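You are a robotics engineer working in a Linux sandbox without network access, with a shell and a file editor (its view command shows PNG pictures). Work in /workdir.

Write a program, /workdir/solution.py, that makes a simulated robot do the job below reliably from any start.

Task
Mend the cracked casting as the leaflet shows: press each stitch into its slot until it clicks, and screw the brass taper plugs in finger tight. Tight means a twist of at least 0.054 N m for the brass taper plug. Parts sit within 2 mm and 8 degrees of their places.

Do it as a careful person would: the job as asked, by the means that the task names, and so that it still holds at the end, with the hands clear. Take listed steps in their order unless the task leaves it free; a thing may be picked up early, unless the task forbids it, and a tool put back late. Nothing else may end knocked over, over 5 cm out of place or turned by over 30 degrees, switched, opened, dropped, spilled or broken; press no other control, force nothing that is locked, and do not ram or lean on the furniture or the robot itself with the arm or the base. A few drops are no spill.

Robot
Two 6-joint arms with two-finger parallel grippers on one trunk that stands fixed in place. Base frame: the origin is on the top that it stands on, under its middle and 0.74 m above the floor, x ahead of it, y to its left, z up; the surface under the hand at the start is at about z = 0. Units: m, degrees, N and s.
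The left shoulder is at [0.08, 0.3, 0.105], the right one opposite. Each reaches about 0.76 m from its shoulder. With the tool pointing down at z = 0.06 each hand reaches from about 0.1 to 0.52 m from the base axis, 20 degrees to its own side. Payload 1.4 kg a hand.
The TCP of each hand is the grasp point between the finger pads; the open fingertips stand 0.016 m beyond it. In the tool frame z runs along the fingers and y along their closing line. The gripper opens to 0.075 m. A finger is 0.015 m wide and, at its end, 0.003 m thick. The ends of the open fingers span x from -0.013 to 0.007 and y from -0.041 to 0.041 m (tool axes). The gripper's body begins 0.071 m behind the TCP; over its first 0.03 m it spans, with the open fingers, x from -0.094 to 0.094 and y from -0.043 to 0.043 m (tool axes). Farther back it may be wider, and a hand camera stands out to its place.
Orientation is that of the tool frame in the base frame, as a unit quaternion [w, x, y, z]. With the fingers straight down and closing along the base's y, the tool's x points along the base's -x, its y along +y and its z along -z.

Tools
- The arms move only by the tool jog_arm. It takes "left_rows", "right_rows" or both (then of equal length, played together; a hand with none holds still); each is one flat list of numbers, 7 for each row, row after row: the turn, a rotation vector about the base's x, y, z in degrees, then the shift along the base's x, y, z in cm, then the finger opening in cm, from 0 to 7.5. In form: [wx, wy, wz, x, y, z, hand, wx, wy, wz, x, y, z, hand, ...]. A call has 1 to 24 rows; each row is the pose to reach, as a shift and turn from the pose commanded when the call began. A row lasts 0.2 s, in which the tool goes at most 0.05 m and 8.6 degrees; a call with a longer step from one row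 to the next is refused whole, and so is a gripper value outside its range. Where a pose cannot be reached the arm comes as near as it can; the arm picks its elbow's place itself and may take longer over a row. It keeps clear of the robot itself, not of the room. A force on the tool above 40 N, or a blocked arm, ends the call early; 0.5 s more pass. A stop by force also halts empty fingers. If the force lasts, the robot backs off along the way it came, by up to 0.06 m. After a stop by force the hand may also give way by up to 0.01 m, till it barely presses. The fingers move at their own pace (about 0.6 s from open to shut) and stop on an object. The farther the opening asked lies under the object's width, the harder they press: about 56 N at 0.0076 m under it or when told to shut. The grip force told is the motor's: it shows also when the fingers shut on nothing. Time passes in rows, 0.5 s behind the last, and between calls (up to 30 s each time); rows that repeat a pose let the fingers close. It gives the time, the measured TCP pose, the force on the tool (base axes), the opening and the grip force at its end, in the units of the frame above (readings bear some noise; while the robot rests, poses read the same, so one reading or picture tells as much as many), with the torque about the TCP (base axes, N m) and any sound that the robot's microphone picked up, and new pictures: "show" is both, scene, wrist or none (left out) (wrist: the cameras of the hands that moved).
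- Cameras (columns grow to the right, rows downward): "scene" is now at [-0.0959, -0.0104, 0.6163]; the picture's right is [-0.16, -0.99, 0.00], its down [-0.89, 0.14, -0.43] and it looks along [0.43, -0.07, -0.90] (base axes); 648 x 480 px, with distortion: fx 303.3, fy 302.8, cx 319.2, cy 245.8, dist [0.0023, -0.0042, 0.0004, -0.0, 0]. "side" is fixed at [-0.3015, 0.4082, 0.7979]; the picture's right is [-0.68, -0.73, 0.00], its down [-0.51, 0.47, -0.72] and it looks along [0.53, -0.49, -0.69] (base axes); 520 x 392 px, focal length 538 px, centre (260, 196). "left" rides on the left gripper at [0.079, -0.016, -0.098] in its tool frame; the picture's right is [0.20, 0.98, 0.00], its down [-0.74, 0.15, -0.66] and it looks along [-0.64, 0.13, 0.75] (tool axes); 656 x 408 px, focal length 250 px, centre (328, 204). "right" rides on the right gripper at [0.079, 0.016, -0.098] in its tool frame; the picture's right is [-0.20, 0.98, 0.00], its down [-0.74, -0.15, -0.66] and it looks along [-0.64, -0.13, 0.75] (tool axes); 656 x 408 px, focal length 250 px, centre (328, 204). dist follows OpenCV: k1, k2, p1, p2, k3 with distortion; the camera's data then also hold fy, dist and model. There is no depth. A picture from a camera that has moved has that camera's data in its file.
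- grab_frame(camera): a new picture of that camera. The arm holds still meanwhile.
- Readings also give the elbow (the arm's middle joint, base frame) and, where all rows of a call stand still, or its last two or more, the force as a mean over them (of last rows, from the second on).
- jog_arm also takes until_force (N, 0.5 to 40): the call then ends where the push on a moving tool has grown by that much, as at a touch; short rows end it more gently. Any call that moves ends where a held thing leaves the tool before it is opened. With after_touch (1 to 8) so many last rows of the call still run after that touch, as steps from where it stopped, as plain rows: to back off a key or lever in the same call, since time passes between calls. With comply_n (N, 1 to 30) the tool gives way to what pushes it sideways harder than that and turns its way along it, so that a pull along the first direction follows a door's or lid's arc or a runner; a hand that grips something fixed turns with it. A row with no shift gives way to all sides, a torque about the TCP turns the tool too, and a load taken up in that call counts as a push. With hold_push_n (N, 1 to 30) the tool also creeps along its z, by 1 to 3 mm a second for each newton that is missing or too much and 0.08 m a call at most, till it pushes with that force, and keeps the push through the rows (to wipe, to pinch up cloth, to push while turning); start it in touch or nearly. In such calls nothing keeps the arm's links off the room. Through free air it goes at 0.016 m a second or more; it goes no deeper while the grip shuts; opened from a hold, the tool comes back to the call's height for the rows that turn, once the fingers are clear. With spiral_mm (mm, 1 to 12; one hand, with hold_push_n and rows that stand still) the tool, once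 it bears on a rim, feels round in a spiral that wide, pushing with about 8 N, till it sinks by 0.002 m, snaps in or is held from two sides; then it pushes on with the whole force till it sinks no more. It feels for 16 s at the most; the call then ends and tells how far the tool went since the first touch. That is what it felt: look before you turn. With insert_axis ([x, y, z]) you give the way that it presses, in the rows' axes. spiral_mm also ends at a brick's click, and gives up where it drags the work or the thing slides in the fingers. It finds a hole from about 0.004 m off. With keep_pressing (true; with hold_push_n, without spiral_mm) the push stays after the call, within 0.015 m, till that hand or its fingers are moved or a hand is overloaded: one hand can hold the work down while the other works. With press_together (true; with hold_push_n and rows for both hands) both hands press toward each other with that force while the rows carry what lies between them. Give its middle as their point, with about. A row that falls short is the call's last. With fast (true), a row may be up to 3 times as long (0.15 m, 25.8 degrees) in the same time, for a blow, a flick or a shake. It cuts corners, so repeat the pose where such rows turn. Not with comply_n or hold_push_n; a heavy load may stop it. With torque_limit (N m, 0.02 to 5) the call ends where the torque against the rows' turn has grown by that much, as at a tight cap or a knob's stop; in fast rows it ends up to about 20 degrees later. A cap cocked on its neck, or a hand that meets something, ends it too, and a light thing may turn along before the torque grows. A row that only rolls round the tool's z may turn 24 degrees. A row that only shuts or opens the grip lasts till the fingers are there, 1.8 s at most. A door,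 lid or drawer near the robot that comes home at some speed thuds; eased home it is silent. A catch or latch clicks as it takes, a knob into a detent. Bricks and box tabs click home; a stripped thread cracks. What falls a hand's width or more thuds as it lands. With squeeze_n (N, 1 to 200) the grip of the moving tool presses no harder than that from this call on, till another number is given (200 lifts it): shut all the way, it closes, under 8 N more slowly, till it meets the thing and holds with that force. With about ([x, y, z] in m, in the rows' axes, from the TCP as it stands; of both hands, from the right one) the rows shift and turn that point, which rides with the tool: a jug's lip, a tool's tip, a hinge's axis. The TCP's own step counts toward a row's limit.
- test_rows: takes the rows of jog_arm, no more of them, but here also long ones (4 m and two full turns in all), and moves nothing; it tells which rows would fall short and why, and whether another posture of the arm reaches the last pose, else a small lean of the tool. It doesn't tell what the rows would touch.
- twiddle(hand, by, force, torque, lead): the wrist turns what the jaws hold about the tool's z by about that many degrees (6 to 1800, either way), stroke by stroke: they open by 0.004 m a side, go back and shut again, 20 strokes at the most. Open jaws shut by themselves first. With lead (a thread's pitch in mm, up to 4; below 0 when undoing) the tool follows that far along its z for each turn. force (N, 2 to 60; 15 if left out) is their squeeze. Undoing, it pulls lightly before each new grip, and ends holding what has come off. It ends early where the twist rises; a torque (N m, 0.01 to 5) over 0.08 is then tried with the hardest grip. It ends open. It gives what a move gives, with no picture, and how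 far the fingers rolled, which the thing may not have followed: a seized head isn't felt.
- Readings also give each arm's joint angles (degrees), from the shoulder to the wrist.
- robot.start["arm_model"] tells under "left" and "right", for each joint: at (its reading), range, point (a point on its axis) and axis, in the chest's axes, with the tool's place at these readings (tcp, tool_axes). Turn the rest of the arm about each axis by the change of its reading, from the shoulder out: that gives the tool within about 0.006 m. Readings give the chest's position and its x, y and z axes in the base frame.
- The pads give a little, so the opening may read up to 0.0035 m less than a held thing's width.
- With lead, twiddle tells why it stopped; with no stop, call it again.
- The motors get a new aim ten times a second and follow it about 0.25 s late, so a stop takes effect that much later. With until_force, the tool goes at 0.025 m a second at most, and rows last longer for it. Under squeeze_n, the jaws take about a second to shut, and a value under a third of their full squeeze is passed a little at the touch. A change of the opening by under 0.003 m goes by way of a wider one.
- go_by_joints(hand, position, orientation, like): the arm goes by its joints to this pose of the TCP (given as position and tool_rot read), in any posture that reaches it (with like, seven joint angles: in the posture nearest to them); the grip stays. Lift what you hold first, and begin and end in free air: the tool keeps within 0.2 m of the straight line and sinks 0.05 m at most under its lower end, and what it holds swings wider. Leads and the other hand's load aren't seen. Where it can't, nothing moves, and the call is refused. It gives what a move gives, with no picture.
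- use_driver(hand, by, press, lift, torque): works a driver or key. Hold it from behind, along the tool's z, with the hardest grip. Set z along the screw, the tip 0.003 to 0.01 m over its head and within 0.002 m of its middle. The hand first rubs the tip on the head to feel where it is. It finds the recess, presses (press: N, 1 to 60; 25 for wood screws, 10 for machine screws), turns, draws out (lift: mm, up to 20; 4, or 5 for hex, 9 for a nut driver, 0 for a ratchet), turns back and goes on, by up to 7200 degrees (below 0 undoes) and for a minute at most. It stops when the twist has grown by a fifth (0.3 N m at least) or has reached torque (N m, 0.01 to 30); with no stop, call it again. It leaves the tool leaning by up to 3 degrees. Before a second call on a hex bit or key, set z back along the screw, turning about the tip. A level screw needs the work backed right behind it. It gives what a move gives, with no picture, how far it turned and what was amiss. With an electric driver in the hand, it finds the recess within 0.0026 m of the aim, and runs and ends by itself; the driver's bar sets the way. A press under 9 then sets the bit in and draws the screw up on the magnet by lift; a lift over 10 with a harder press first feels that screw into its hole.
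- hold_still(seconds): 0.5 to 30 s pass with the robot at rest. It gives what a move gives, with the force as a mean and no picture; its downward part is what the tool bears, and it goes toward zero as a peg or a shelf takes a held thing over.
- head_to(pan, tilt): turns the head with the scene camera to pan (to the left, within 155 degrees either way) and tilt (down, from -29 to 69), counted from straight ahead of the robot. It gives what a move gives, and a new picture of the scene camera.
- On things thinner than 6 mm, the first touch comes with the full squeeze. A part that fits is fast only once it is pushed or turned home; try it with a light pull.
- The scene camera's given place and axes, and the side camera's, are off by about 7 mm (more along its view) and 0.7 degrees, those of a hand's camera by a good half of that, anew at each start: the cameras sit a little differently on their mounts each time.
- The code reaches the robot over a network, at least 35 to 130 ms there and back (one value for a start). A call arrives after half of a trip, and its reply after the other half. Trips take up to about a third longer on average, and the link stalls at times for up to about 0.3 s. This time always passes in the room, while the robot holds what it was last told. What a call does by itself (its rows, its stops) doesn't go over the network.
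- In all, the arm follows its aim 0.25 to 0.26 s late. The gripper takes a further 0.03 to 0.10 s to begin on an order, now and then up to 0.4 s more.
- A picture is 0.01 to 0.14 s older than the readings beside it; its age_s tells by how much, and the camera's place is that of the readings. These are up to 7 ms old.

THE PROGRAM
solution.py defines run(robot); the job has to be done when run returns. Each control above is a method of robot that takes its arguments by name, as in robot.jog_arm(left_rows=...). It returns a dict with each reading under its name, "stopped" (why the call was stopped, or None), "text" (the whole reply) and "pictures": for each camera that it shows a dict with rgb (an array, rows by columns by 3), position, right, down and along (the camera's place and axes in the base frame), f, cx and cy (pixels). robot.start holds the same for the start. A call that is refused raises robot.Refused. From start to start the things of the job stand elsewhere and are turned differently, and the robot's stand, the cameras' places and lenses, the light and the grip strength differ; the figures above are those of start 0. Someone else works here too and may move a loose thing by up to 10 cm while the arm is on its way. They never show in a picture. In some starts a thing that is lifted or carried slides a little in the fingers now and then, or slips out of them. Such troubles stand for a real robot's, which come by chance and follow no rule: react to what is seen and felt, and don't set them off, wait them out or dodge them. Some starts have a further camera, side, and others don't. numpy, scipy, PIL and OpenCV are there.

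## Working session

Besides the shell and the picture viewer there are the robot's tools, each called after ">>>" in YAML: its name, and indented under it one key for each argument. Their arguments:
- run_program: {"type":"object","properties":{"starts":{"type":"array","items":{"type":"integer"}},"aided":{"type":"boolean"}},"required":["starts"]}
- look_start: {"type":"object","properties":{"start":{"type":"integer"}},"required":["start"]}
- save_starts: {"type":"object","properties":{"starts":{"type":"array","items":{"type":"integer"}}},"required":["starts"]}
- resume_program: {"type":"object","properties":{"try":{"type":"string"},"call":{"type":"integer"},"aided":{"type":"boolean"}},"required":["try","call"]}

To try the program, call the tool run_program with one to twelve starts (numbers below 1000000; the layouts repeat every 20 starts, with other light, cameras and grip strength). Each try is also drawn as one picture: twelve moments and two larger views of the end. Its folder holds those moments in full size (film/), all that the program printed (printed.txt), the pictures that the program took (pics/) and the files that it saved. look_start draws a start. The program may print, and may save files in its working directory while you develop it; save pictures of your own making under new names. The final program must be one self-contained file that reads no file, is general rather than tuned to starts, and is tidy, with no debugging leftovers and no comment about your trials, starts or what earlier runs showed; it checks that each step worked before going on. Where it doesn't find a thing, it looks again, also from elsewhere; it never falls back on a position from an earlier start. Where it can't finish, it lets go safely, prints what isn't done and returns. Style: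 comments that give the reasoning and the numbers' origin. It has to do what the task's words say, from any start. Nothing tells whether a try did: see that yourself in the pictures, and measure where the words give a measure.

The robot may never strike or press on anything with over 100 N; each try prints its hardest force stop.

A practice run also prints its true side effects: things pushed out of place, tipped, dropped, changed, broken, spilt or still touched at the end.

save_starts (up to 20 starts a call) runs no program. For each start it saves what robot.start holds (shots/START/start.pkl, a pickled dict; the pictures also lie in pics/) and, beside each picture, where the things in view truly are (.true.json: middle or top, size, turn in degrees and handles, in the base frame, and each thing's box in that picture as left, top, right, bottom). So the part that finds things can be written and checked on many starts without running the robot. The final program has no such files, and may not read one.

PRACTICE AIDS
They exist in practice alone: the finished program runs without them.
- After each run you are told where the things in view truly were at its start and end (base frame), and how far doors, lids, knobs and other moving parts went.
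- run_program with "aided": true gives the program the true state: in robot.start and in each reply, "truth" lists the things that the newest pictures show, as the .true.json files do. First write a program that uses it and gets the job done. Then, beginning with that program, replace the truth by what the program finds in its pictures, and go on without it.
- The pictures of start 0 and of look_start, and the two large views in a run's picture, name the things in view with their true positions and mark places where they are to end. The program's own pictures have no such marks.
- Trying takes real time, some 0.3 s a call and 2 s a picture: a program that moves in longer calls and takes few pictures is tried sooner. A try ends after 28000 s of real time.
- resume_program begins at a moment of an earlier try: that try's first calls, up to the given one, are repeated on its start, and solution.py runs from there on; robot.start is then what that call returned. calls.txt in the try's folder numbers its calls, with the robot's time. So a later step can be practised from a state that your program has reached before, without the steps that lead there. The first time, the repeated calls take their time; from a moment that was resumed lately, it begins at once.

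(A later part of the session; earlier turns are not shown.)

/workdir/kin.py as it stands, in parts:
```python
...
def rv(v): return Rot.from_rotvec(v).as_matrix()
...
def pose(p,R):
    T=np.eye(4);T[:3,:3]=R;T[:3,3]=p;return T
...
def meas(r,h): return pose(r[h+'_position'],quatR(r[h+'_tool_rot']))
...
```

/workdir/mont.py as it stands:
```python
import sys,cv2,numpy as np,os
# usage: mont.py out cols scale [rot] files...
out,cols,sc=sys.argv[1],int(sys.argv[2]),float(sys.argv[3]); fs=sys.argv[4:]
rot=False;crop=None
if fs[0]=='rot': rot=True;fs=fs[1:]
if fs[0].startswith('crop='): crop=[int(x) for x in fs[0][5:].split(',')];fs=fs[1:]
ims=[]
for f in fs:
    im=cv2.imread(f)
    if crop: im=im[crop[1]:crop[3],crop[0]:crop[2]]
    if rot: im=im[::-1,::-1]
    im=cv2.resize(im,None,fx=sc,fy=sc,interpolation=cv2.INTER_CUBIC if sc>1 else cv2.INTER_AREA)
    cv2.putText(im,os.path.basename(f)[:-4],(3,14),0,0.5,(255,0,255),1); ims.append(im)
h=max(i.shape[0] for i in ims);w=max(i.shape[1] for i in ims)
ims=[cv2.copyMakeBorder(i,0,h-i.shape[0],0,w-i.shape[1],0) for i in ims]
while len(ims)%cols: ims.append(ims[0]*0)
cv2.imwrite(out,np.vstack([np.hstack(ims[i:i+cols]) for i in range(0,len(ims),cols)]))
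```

View /workdir/v/a.png

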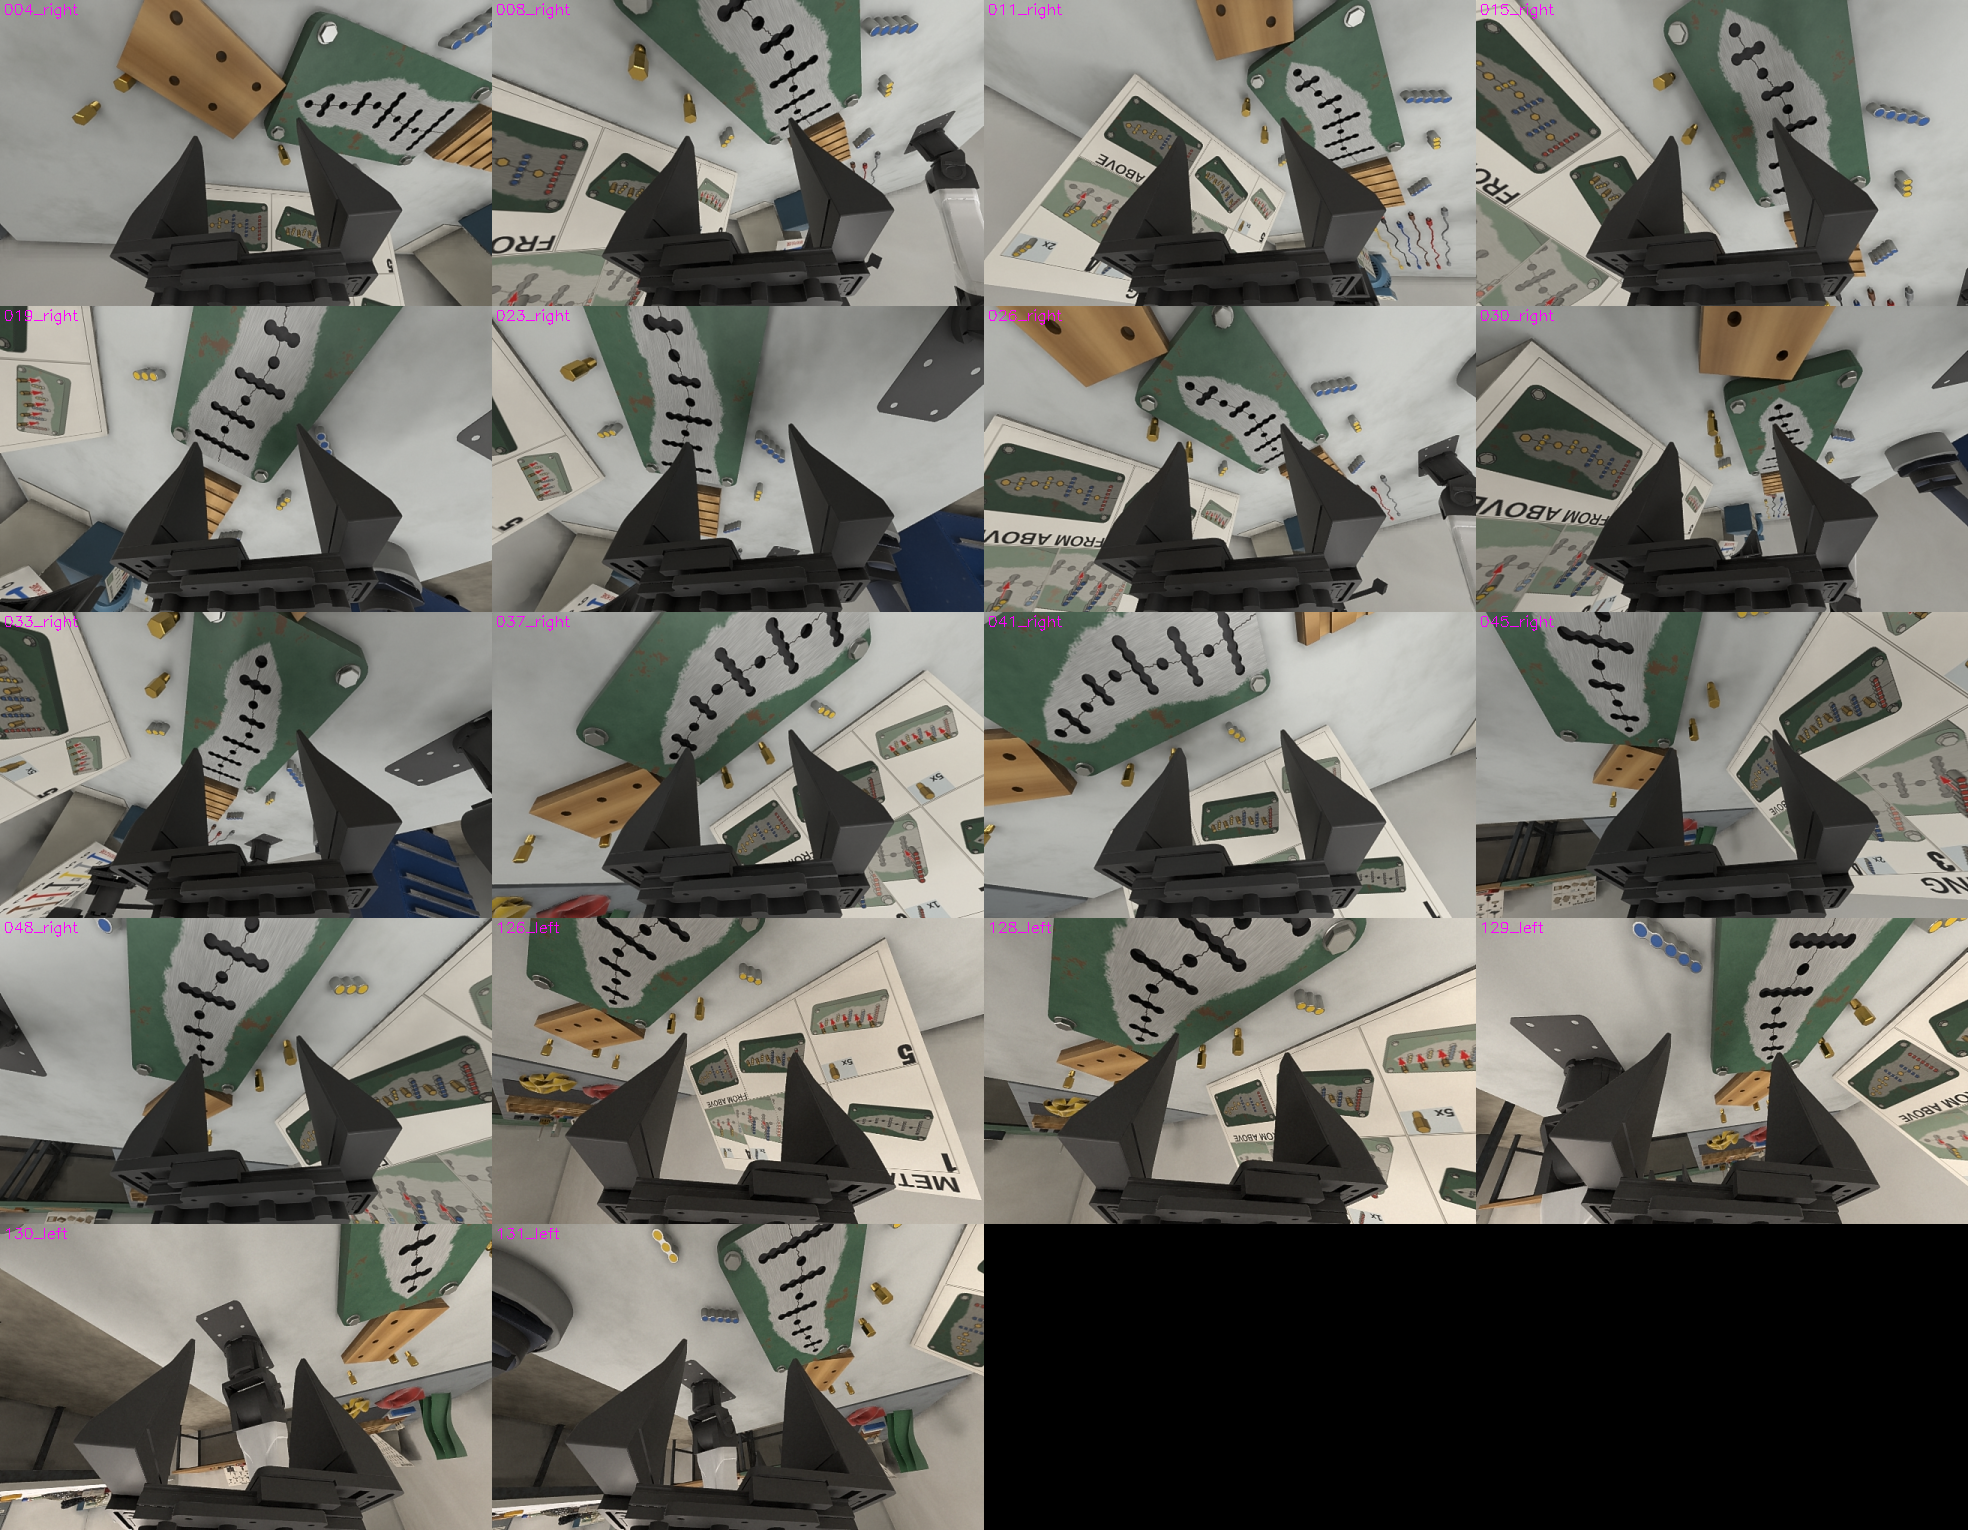

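```bash
cd /workdir; cat > dev.py <<'EOF'
from kin import *
def cam_pose(c): return pose(c['position'],np.array([c['right'],c['down'],c['along']]).T)
def Kof(c): return np.array([[c['f'],0,c['cx']],[0,c.get('fy',c['f']),c['cy']],[0,0,1.]])
def rect(c,T,z,x0,x1,y0,y1,res):
    # rows: x descending, cols: y descending
    Ti=np.linalg.inv(T);A=np.array([[0,-res,x1],[-res,0,y1],[0,0,z],[0,0,1.]])
    H=Kof(c)@Ti[:3]@A
    return cv2.warpPerspective(c['rgb'],H,(int((y1-y0)/res),int((x1-x0)/res)),flags=cv2.INTER_CUBIC|cv2.WARP_INVERSE_MAP)
def show(ims,cols,name='v/a.png'):
    ims=list(ims)
    h=max(i.shape[0] for i in ims);w=max(i.shape[1] for i in ims)
    ims=[cv2.copyMakeBorder(i if i.ndim==3 else cv2.cvtColor(i,cv2.COLOR_GRAY2RGB),0,h-i.shape[0]+2,0,w-i.shape[1]+2,0) for i in ims]
    while len(ims)%cols: ims.append(ims[0]*0)
    cv2.imwrite(name,np.vstack([np.hstack(ims[i:i+cols]) for i in range(0,len(ims),cols)])[:,:,::-1])
EOF
cat > t3.py <<'EOF'
from dev import *
ims=[]
for s,C in ((0,(0.24,-0.18)),(3,(0.24,-0.09)),(7,(0.28,-0.2)),(10,(0.24,-0.2))):
    L=pickle.load(open(f'runs/003_start{s}/log.pkl','rb'))
    c=[l for l in L if l['tag']=='scene'][0]['r']['pictures']['scene']
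    ims.append(rect(c,cam_pose(c),0.025,C[0]-0.1,C[0]+0.1,C[1]-0.16,C[1]+0.16,0.0004))
show(ims,2)
EOF
python3 t3.py
```

```text
(no output)
```

View /workdir/v/a.png

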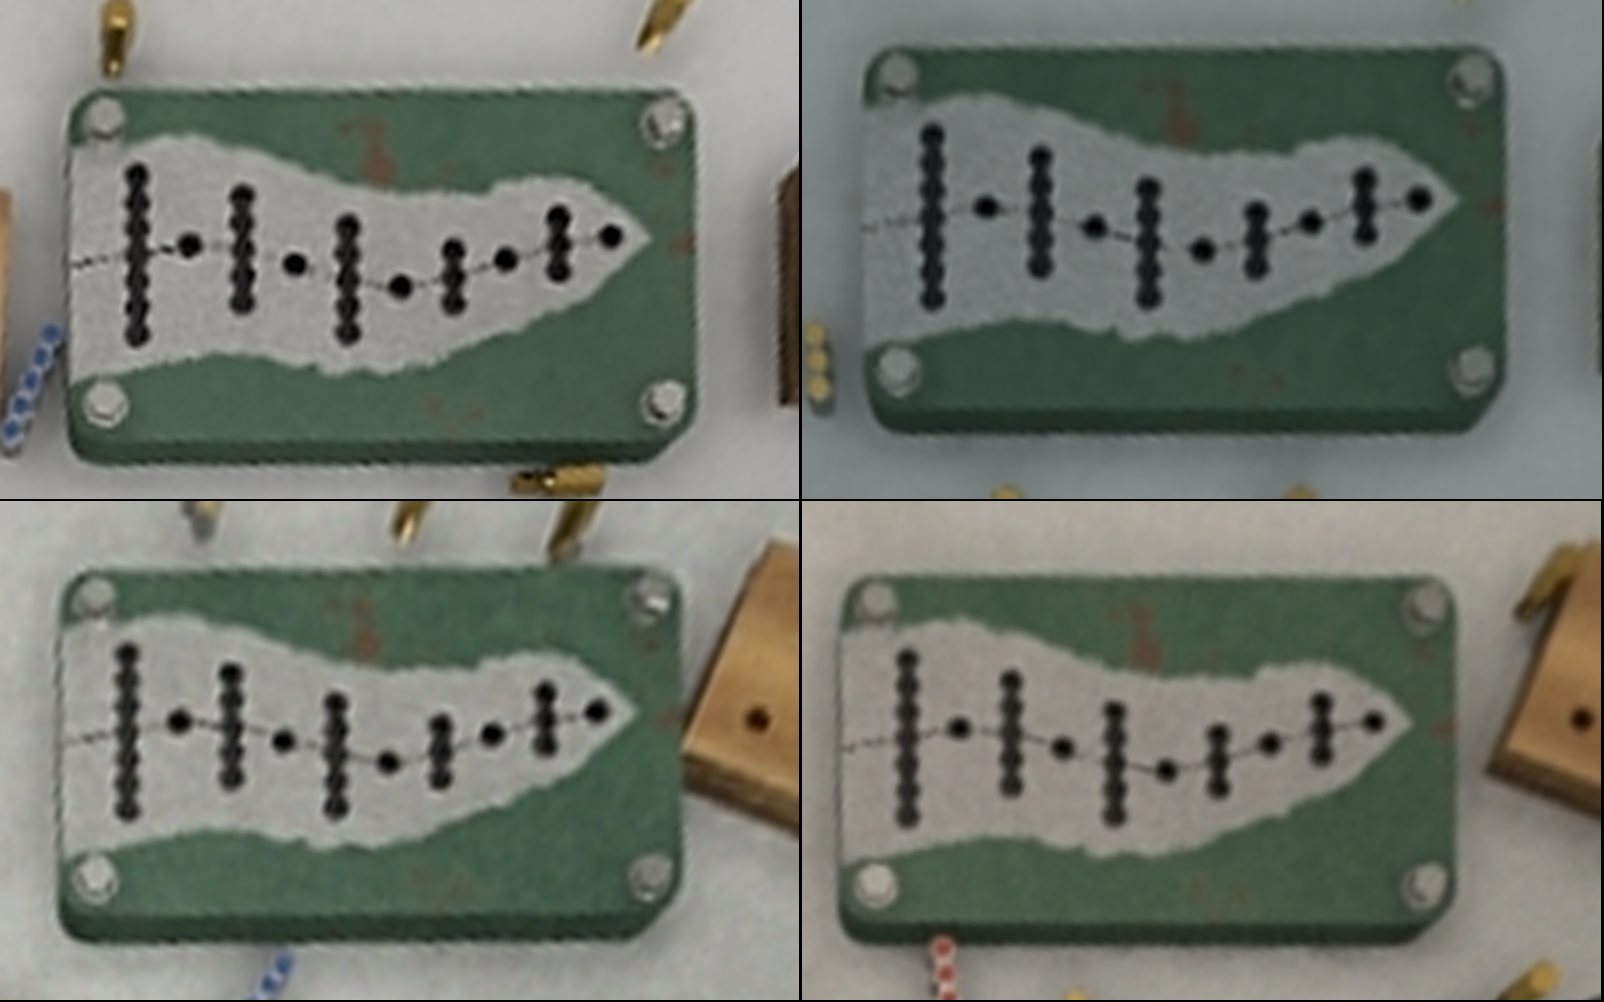

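```bash
cd /workdir; cat > t3.py <<'EOF'
from dev import *
ims=[]
L=pickle.load(open(f'runs/003_start7/log.pkl','rb'))
G=[l for l in L if l['tag']=='gap' and l['h']=='right']
print([l['r']['right_finger_gap'] for l in G])
for l in [G[0],G[2],G[4],G[6]]:
    c=l['r']['pictures']['right']['rgb']
    im=(255*(c/255.)**0.55).astype(np.uint8)[140:408,170:520]
    ims.append(cv2.resize(im,None,fx=2.8,fy=2.8,interpolation=cv2.INTER_CUBIC))
show(ims,2)
c=L[0]['r']['pictures']['side']['rgb']
EOF
python3 t3.py; cd runs/003_start7; python3 ../../mont.py /workdir/v/b.png 4 0.75 film/0[1-8]*.png
```

```text
[0.0599, 0.045, 0.0301, 0.02, 0.0121, 0.0059, 0.0]
```

View /workdir/v/a.png

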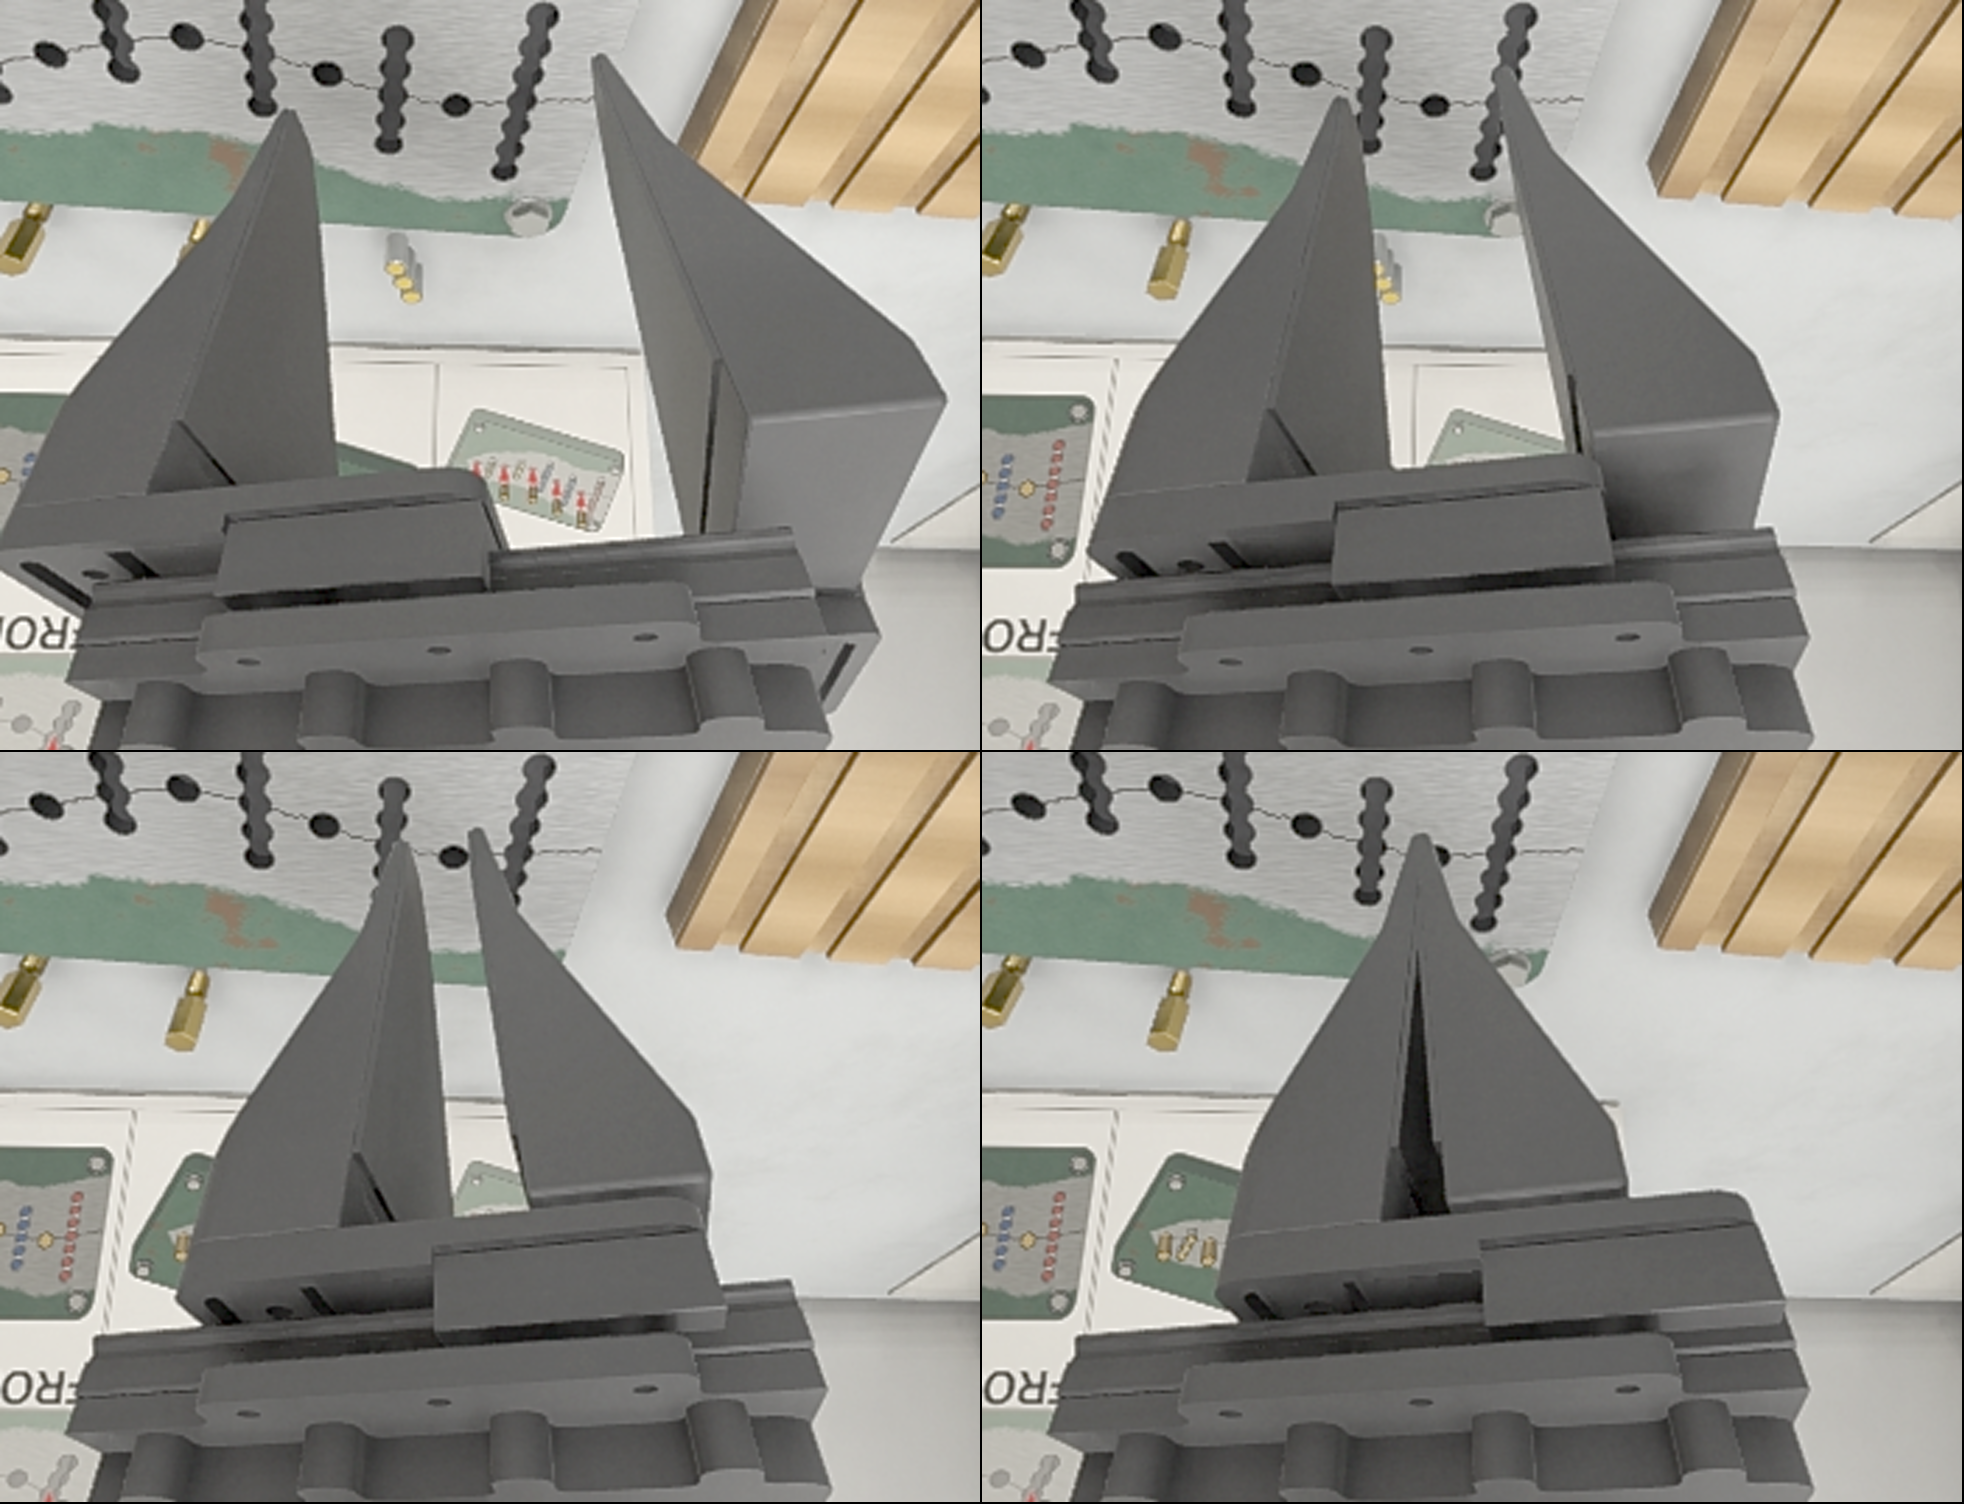

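```bash
cd /workdir; cat > t3.py <<'EOF'
from dev import *
ims=[]
for h in ('right','left'):
    S=[pickle.load(open(f'shots/{i}/start.pkl','rb'))['pictures'][h]['rgb'].mean(2) for i in range(20)]
    S=[s/np.percentile(s,80) for s in S]
    m=np.clip(np.mean(S,0)*300,0,255).astype(np.uint8)
    ims.append(cv2.resize(m[130:,60:600],None,fx=1.8,fy=1.8,interpolation=cv2.INTER_CUBIC))
    ref=S[0]
    for s in S:
        o=[]
        for (x,y) in ([(290,370),(400,365),(500,290)] if h=='right' else [(250,375),(370,375),(150,300)]):
            t=cv2.Laplacian(cv2.GaussianBlur(ref.astype('f'),(0,0),1),-1)[y-12:y+12,x-25:x+25]
            r=cv2.matchTemplate(cv2.Laplacian(cv2.GaussianBlur(s.astype('f'),(0,0),1),-1)[y-32:y+32,x-45:x+45],t,cv2.TM_CCOEFF_NORMED)
            _,v,_,l=cv2.minMaxLoc(r);o.append((l[0]-20,l[1]-20))
        print(h,o,end=';')
    print()
show(ims,2)
EOF
python3 t3.py
```

```text
right [(0, 0), (0, 0), (0, 0)];right [(-19, 8), (-18, 9), (-6, 2)];right [(-18, 17), (-17, 18), (2, 9)];right [(-18, -17), (13, -15), (-20, -14)];right [(3, -6), (2, -7), (15, -11)];right [(-10, 0), (-20, -1), (-14, -1)];right [(8, -6), (-20, -4), (18, -10)];right [(-13, -11), (-10, -13), (-10, -10)];right [(-1, -5), (-20, -5), (-18, 0)];right [(14, 20), (-19, -1), (16, 15)];right [(5, -17), (-9, -4), (-15, -10)];right [(4, 11), (3, 10), (6, 3)];right [(-11, -5), (-18, -6), (-18, -4)];right [(6, -9), (-10, -10), (-7, -4)];right [(-18, -5), (5, -12), (5, 17)];right [(-16, 12), (-17, 12), (-7, 8)];right [(-12, -9), (-9, -10), (5, -10)];right [(-2, -4), (-2, -5), (14, -12)];right [(-2, 9), (-20, 10), (0, 5)];right [(-14, 14), (-6, 15), (14, 3)];
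left [(0, 0), (0, 0), (0, 0)];left [(18, -19), (6, 20), (-20, -16)];left [(20, -16), (-1, -16), (17, -9)];left [(8, 18), (14, 18), (20, -20)];left [(0, -6), (11, 20), (11, 18)];left [(20, -12), (7, -12), (10, -7)];left [(20, -17), (20, -15), (6, -11)];left [(19, -1), (14, -1), (20, 0)];left [(20, 0), (10, -1), (20, 9)];left [(6, 16), (9, 13), (1, 12)];left [(11, 20), (14, 20), (20, -16)];left [(19, -11), (-20, 13), (12, -20)];left [(20, -17), (11, -16), (8, -7)];left [(20, 9), (9, 8), (11, 9)];left [(11, 5), (2, 5), (20, 11)];left [(17, -13), (9, -12), (-6, -10)];left [(20, -7), (7, -7), (20, -5)];left [(14, 9), (8, -4), (7, -17)];left [(16, -14), (8, -14), (17, -7)];left [(-15, -19), (18, -20), (20, -12)];
```

View /workdir/v/a.png

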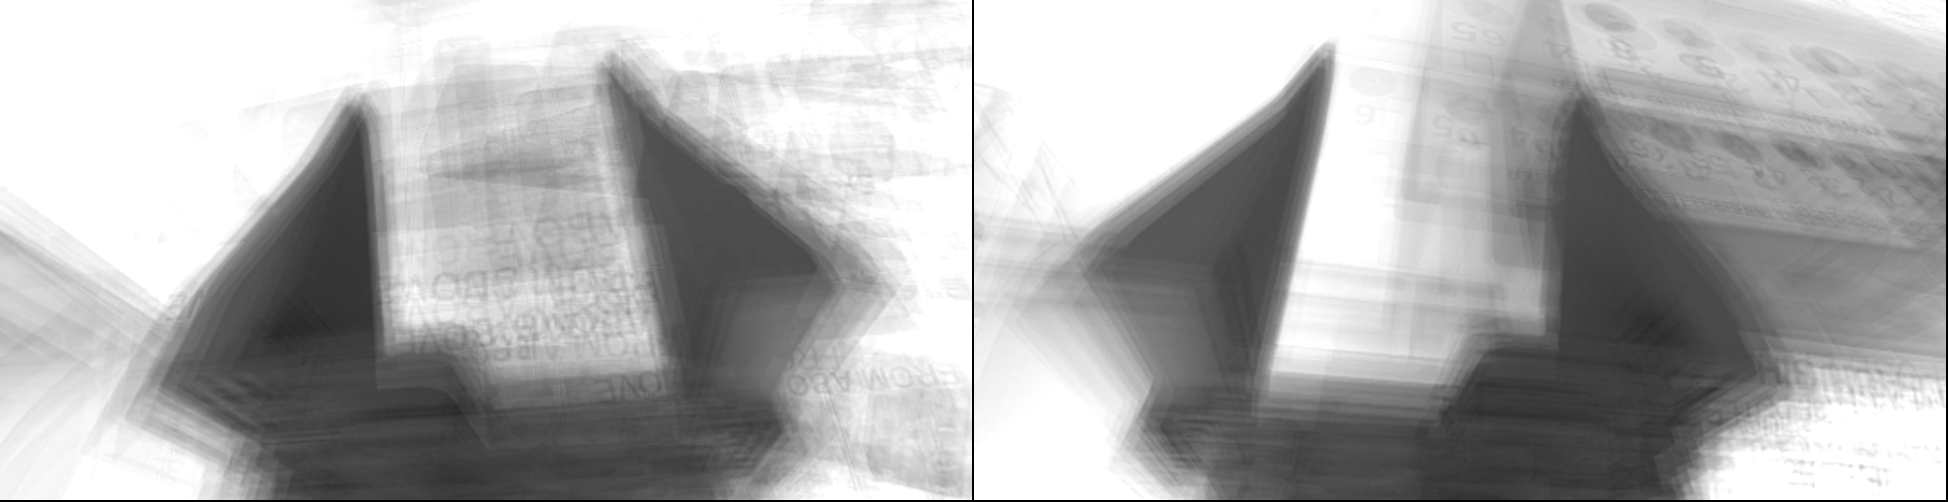

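```bash
cd /workdir; cat >> dev.py <<'EOF'
from scipy.optimize import least_squares
def nominal_mount(side):
    # mean over starts
    a=np.array([-0.6424,0.1330*side,0.7547]);r=np.array([0.2030*side,0.9792,0]);a/=np.linalg.norm(a);r-=a*(a@r);r/=np.linalg.norm(r)
    return pose([0.0790,-0.016*side,-0.0983],np.array([r,np.cross(a,r),a]).T)
F=249.6;CC=np.array([328,204.])
def proj(T,P,f=F,c=CC):
    Q=(P-T[:3,3])@T[:3,:3]
    return Q[...,:2]/Q[...,2:]*f+c
def bump(T,d): return pose(T[:3,3]+d[:3],rv(d[3:6])@T[:3,:3])
def sample(img,p):
    p=np.asarray(p,np.float32)
    return cv2.remap(img,p[...,0],p[...,1],cv2.INTER_CUBIC,borderMode=cv2.BORDER_REPLICATE)
def edges(g,p,n,w):
    s=np.arange(-w-1.5,w+1.6,0.5)
    v=sample(g,p[:,None]+s[None,:,None]*n[:,None])
    d=v[:,4:]-v[:,:-4];s=s[2:-2]
    i=np.argmax(d[:,1:-1]*(1-0.3*np.abs(s[1:-1])/w),1)+1;k=np.arange(len(p))
    a,b,c=d[k,i-1],d[k,i],d[k,i+1]
    o=s[i]+0.25*np.clip((a-c)/np.minimum(a-2*b+c,-1e-6),-1.5,1.5)
    return o,b,v[k,np.maximum(i-1,0)],v[k,np.minimum(i+5,v.shape[1]-1)]
EOF
cat > t4.py <<'EOF'
from dev import *
for h,sd in (('right',-1),('left',1)):
    X=[]
    for i in range(20):
        s=pickle.load(open(f'shots/{i}/start.pkl','rb'));X.append(np.linalg.inv(meas(s,h))@cam_pose(s['pictures'][h]))
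    print(np.mean(X,0),np.std(X,0)[:3,3]);print(nominal_mount(sd))
X=nominal_mount(-1)
def tri(a,b,s):
    ua=np.array(a)/2.8+[170,140]-0.32;ub=np.array(b)/2.8+[170,140]-0.32
    f=lambda P:np.r_[proj(X,P+[0,s*0.03,0])-ua,proj(X,P+[0,s*0.015,0])-ub]
    r=least_squares(f,[0,0,0.]);return r.x*1000,np.abs(r.fun).max()
for n,a,b,s in [('tip',(289,110),(359,97),-1),('kink',(228,208),(311,191),-1),('bend',(68,400),(168,385),-1),('corner',(0,555),(106,552),-1),('ikink',(310,155),(376,135),-1),('slider',(487,480),(618,463),-1),('notch',(180,420),(289,409),-1),('sl2',(226,518),(354,505),-1),
   ('tip',(600,55),(524,68),1),('kink',(668,140),(571,150),1),('bend',(912,342),(774,352),1),('corner',(946,400),(797,410),1),('icorner',(750,415),(608,428),1),('notch',(718,358),(590,374),1)]:
    print(n,s,*tri(a,b,s))
EOF
python3 t4.py
```

```text
[[-0.2029 -0.7389 -0.6425  0.0786]
 [ 0.9792 -0.1533 -0.1329  0.0162]
 [-0.0003 -0.6562  0.7546 -0.0986]
 [ 0.      0.      0.      1.    ]] [0.0002 0.0002 0.0002]
[[-0.2029 -0.739  -0.6424  0.079 ]
 [ 0.9792 -0.1532 -0.133   0.016 ]
 [-0.0001 -0.656   0.7547 -0.0983]
 [ 0.      0.      0.      1.    ]]
[[ 0.2033 -0.7386 -0.6428  0.079 ]
 [ 0.9791  0.1535  0.1332 -0.0164]
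 [ 0.0003 -0.6564  0.7544 -0.0975]
 [ 0.      0.      0.      1.    ]] [0.0008 0.0007 0.0004]
[[ 0.2029 -0.739  -0.6424  0.079 ]
 [ 0.9792  0.1532  0.133  -0.016 ]
 [ 0.0001 -0.656   0.7547 -0.0983]
 [ 0.      0.      0.      1.    ]]
tip -1 [ 3.6753 -2.0692 19.9007] 0.12578545385130724
kink -1 [  6.3399  -6.735  -10.9187] 0.6822853981945514
bend -1 [  4.9587 -22.4674 -45.0707] 0.48071450648978953
corner -1 [ -4.1513 -30.1296 -61.9218] 1.185683100835547
ikink -1 [-6.9599 -1.2114 19.2226] 1.5757779358102084
slider -1 [  0.654   34.9065 -59.9191] 0.7511365490881303
notch -1 [  3.9183  -4.7427 -49.9109] 0.2849620386760989
sl2 -1 [  5.2703   5.7167 -63.8069] 0.1533631549425536
tip 1 [ 2.7416  1.6474 21.4548] 0.058456367372087925
kink 1 [  6.5416   6.8502 -11.3687] 0.9341050970796232
bend 1 [  3.6954  24.8531 -50.141 ] 1.0491692802797843
corner 1 [  3.7574  24.6817 -57.593 ] 0.9859734520829306
icorner 1 [  5.8723   4.3251 -58.3301] 0.3352474184708285
notch 1 [  3.9454   3.5376 -49.9249] 0.21464474848841064
```

```bash
cd /workdir; cat > t5.py <<'EOF'
from dev import *
X0=nominal_mount(-1)
def back(u,z,s,g):  # point at tool z from zoomed px
    u=np.array(u)/2.8+[170,140]-0.32;d=X0[:3,:3]@np.r_[(u-CC)/F,1];P=X0[:3,3]+d*(z-X0[2,3])/d[2];return P-[0,s*g/2,0]
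# segments (finger sign, A, B, outward side)
b=lambda u,z,s:back(u,z,s,0.06)
SEG=[(-1,b((274,122),.014,-1),b((232,200),-.009,-1)),(-1,b((218,221),-.014,-1),b((75,392),-.046,-1)),(-1,b((60,418),-.05,-1),b((8,535),-.06,-1)),
 (-1,b((335,450),-.05,-1),b((312,170),.014,-1)),(-1,b((465,470),-.06,-1),b((350,477),-.06,-1)),
 (1,b((662,131),-.009,1),b((615,66),.014,1)),(1,b((900,332),-.049,1),b((682,151),-.014,1)),(1,b((942,391),-.057,1),b((918,350),-.051,1)),(1,b((872,575),-.07,1),b((941,412),-.059,1)),
 (1,b((597,110),.014,1),b((680,515),-.05,1)),
 (-1,b((308,150),.016,-1),b((298,118),.016,-1)),
]
SG=np.array([s[0] for s in SEG]);M=np.array([[s[1],s[2]] for s in SEG])
data=[]
for i in range(20):
    s=pickle.load(open(f'shots/{i}/start.pkl','rb'))
    for h in ('right','left'):
        ims=[(0.075,s['pictures'][h]['rgb'])]
        if i in (0,3,7,10):
            L=pickle.load(open(f'runs/003_start{i}/log.pkl','rb'))
            ims+=[(l['r'][h+'_finger_gap'],l['r']['pictures'][h]['rgb']) for l in L if l['tag']=='gap' and l['h']==h and l['r'][h+'_finger_gap']>0.019]
            ims+=[(0.075,l['r']['pictures'][h]['rgb']) for l in L if l['tag']=='cal' and l['h']==h][::7]
        out=[]
        for g,im in ims:
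            im=cv2.cvtColor(im,cv2.COLOR_RGB2GRAY).astype('f')
            if h=='left': im=im[:,::-1].copy()
            out.append((g,im))
        data.append((i,h,out))
def pts(M,g):
    t=np.linspace(0,1,12)[None,:,None]
    P=M[:,:1]*(1-t)+M[:,1:]*t;P[...,1]+=SG[:,None]*g/2;return P
def measure(X,M,g,im,w):
    p=proj(X,pts(M,g));t=p[:,-1]-p[:,0];t/=np.linalg.norm(t,axis=1)[:,None];n=np.repeat(np.stack([-t[:,1],t[:,0]],1),12,0);p=p.reshape(-1,2)
    o,c,i,e=edges(im,p,n,w);good=(c>18)&(i<100)&(e>1.4*i)
    if g<0.035: good[9*12:10*12]=False;good[8*12:9*12]=False
    if g<0.05: good[4*12:5*12]&=np.arange(12)>6
    return p+n*o[:,None],n,good
SIG=np.r_[[0.003]*3,[0.4*D]*3]
def fit(d,M,out,ws):
    for w in ws:
        X=bump(X0,d);ms=[(g,)+measure(X,M,g,im,w) for g,im in out]
        def f(d):
            X=bump(X0,d);return np.concatenate([(((proj(X,pts(M,g)).reshape(-1,2)-q)*n).sum(1))[k]/max(0.3,w/5) for g,q,n,k in ms]+[d/SIG])
        r=least_squares(f,d,loss='cauchy',x_scale=SIG);d=r.x
    return d,ms,r.fun[:-6]
ds=[np.zeros(6) for _ in data]
for it in range(9):
    R=[fit(d,M,o[2],[24,16,10,6,4] if it<2 else [4,3]) for d,o in zip(ds,data)]
    ds=[r[0] for r in R]
    goodi=[i for i,r in enumerate(R) if (np.abs(r[2])<1.5).mean()>0.5]
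    from scipy.sparse import lil_matrix
    Mi=M.copy()
    def f(x):
        Mm=x[:M.size].reshape(M.shape);dd=x[M.size:].reshape(-1,6);o=[]
        for j,i in enumerate(goodi):
            X=bump(X0,dd[j])
            o+=[(((proj(X,pts(Mm,g)).reshape(-1,2)-q)*n).sum(1))[k]/0.3 for g,q,n,k in R[i][1]]+[dd[j]/SIG]
        return np.concatenate(o+[(Mm-Mi).ravel()/0.003])
    x=np.r_[M.ravel(),np.ravel([ds[i] for i in goodi])]
    for k in range(2):
        r=f(x);J=np.array([(f(x+1e-6*e)-r)/1e-6 for e in np.eye(len(x))]).T
        w=1/(1+(r/2)**2);x=x-np.linalg.solve(J.T@(J*w[:,None]),J.T@(r*w))
    M=x[:M.size].reshape(M.shape)
    for j,i in enumerate(goodi): ds[i]=x[M.size:].reshape(-1,6)[j]
    print(it,len(goodi),np.median(np.abs(r))*0.3,(np.abs(r)<2).mean())
print(M.reshape(-1,6)*1000)
A=np.array(ds)*[1e3,1e3,1e3,1/D,1/D,1/D];print(A.mean(0),A.std(0));print(np.c_[A,[(np.abs(r[2])<1).sum()/len(o[2]) for r,o in zip(R,data)]].round(2))
pickle.dump((SG,M,{(o[0],o[1]):d for o,d in zip(data,ds)}),open('fingers.pkl','wb'))
ims=[]
for j,k in ((14,0),(14,3),(15,2),(2,0)):
    g,im=data[j][2][k];v=cv2.cvtColor(cv2.resize(im[130:400,130:580],None,fx=2,fy=2).astype('u1'),cv2.COLOR_GRAY2RGB)
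    for p in proj(bump(X0,ds[j]),pts(M,g)).reshape(-1,2): cv2.circle(v,(int((p[0]-130)*2+1),int((p[1]-130)*2+1)),1,(255,0,0),-1)
    ims.append(v)
show(ims,2)
EOF
time python3 t5.py
```

```text
0 40 0.1588334514764179 0.780939437696424
1 40 0.1583059386156496 0.8004644362260256
2 40 0.161443507967187 0.8479422518046311
3 40 0.14841914005276746 0.8552229122254148
4 40 0.1477896579793706 0.8395616746277044
5 40 0.13471834244602318 0.8715103793843951
6 40 0.13505696283097648 0.8631886172929588
7 40 0.12073854733279787 0.8726056273485473
8 40 0.11879356858199187 0.8710694740747612
[[  4.9903  -2.8269  21.3873  11.07   -10.8764 -38.6678]
 [  7.0254  -5.7093  -6.6349   6.9137 -19.7212 -40.8959]
 [  6.4602 -23.1377 -48.4943   5.5595 -24.4938 -52.0399]
 [-74.7884  -4.5404 -62.0482 -22.4859  -1.0538  -4.2913]
 [  7.5507  21.0677 -63.9451   6.7206  17.8048 -63.5419]
 [  6.272    5.3342  -0.8462   6.3414   2.5449  14.5875]
 [  6.4849  25.2675 -55.0816   6.5354  11.2684 -21.57  ]
 [  6.2635  24.9224 -57.1692   6.3172  24.8463 -53.8476]
 [ -8.1111  24.6022 -61.6921   1.5471  24.6305 -61.6993]
 [ -4.2031  -0.8732  14.9147 -43.4093   1.3061 -26.8378]
 [ -6.0593  -0.7249  15.358   15.0361  -0.2824  15.5223]]
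[0.3474 0.0507 0.0753 0.0556 0.0131 0.0545] [3.8729 2.4641 3.8913 0.2079 0.2753 0.2848]
[[ 2.67 -1.66 -0.19  0.26 -0.18 -0.26 83.33]
 [-2.79 -3.5   3.88  0.2  -0.34  0.62 84.43]
 [-3.12  2.56  2.59  0.25  0.08  0.09 77.  ]
 [-0.73 -0.23 -4.34  0.07 -0.32 -0.28 80.  ]
 [-1.78  1.77  4.55 -0.02 -0.18 -0.26 93.  ]
 [-0.42 -2.27 -2.04  0.06  0.42 -0.67 81.  ]
 [ 3.04  5.45 -5.54  0.21  0.02  0.22 82.83]
 [ 3.23 -0.92 -7.6   0.03  0.65  0.21 91.86]
 [-1.88 -3.41 -0.79  0.22  0.06  0.59 81.  ]
 [-3.22  0.21  6.88  0.17  0.59  0.09 74.  ]
 [ 4.01  4.81 -1.48 -0.03  0.03  0.57 88.  ]
 [-2.13 -2.74  1.13  0.2  -0.24  0.22 62.  ]
 [-3.06 -5.91  0.09  0.49 -0.05  0.13 93.  ]
 [-0.28  2.39 -1.31 -0.01  0.17  0.07 75.  ]
 [ 2.04  0.57 -3.46  0.2  -0.01  0.08 84.25]
 [-4.29  0.8   3.41 -0.04 -0.03 -0.06 82.71]
 [ 9.45  1.9  -3.99 -0.09 -0.08  0.07 90.  ]
 [ 6.47 -0.37  0.58  0.17  0.03 -0.21 92.  ]
 [ 0.92 -3.92  4.8   0.14  0.01 -0.44 86.  ]
 [-5.21 -1.92  6.91  0.45  0.06 -0.09 68.  ]
 [ 6.23 -0.15 -5.55  0.23 -0.3  -0.19 85.33]
 [ 6.57 -0.57 -6.78 -0.3  -0.02  0.03 89.  ]
 [-1.58 -0.67  2.23 -0.59  0.57  0.18 90.  ]
 [-3.69  1.91 -1.86 -0.05 -0.21  0.24 88.  ]
 [ 3.43  2.74 -1.7  -0.04 -0.44 -0.08 84.  ]
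 [ 4.19  0.06 -2.21  0.04 -0.1   0.04 82.  ]
 [ 8.79 -1.45 -5.09 -0.02  0.14  0.1  96.  ]
 [-1.85 -1.27  4.56  0.02  0.16  0.07 94.  ]
 [-4.    1.95  8.93  0.27  0.18  0.14 87.  ]
 [ 4.21 -1.06  2.17 -0.16  0.33  0.08 87.  ]
 [ 2.33  3.28  1.83 -0.16  0.12  0.02 87.  ]
 [-1.9  -0.49  0.76 -0.2  -0.25 -0.19 71.  ]
 [-0.66 -2.02 -2.66  0.18  0.59 -0.49 91.  ]
 [-3.73  2.33  2.12 -0.07 -0.06  0.68 76.  ]
 [-4.16 -1.16  1.07 -0.13 -0.41  0.09 78.  ]
 [ 1.25  0.32 -3.12 -0.02 -0.34  0.29 72.  ]
 [ 1.15  1.17  1.65 -0.24  0.17 -0.14 91.  ]
 [-1.28 -1.44  0.44  0.37 -0.3   0.09 76.  ]
 [-6.33 -0.52  5.08  0.2   0.06  0.23 66.  ]
 [ 2.    5.46 -2.99 -0.05 -0.06  0.33 63.  ]]
real	0m23.907s
user	0m25.812s
sys	0m0.412s
```

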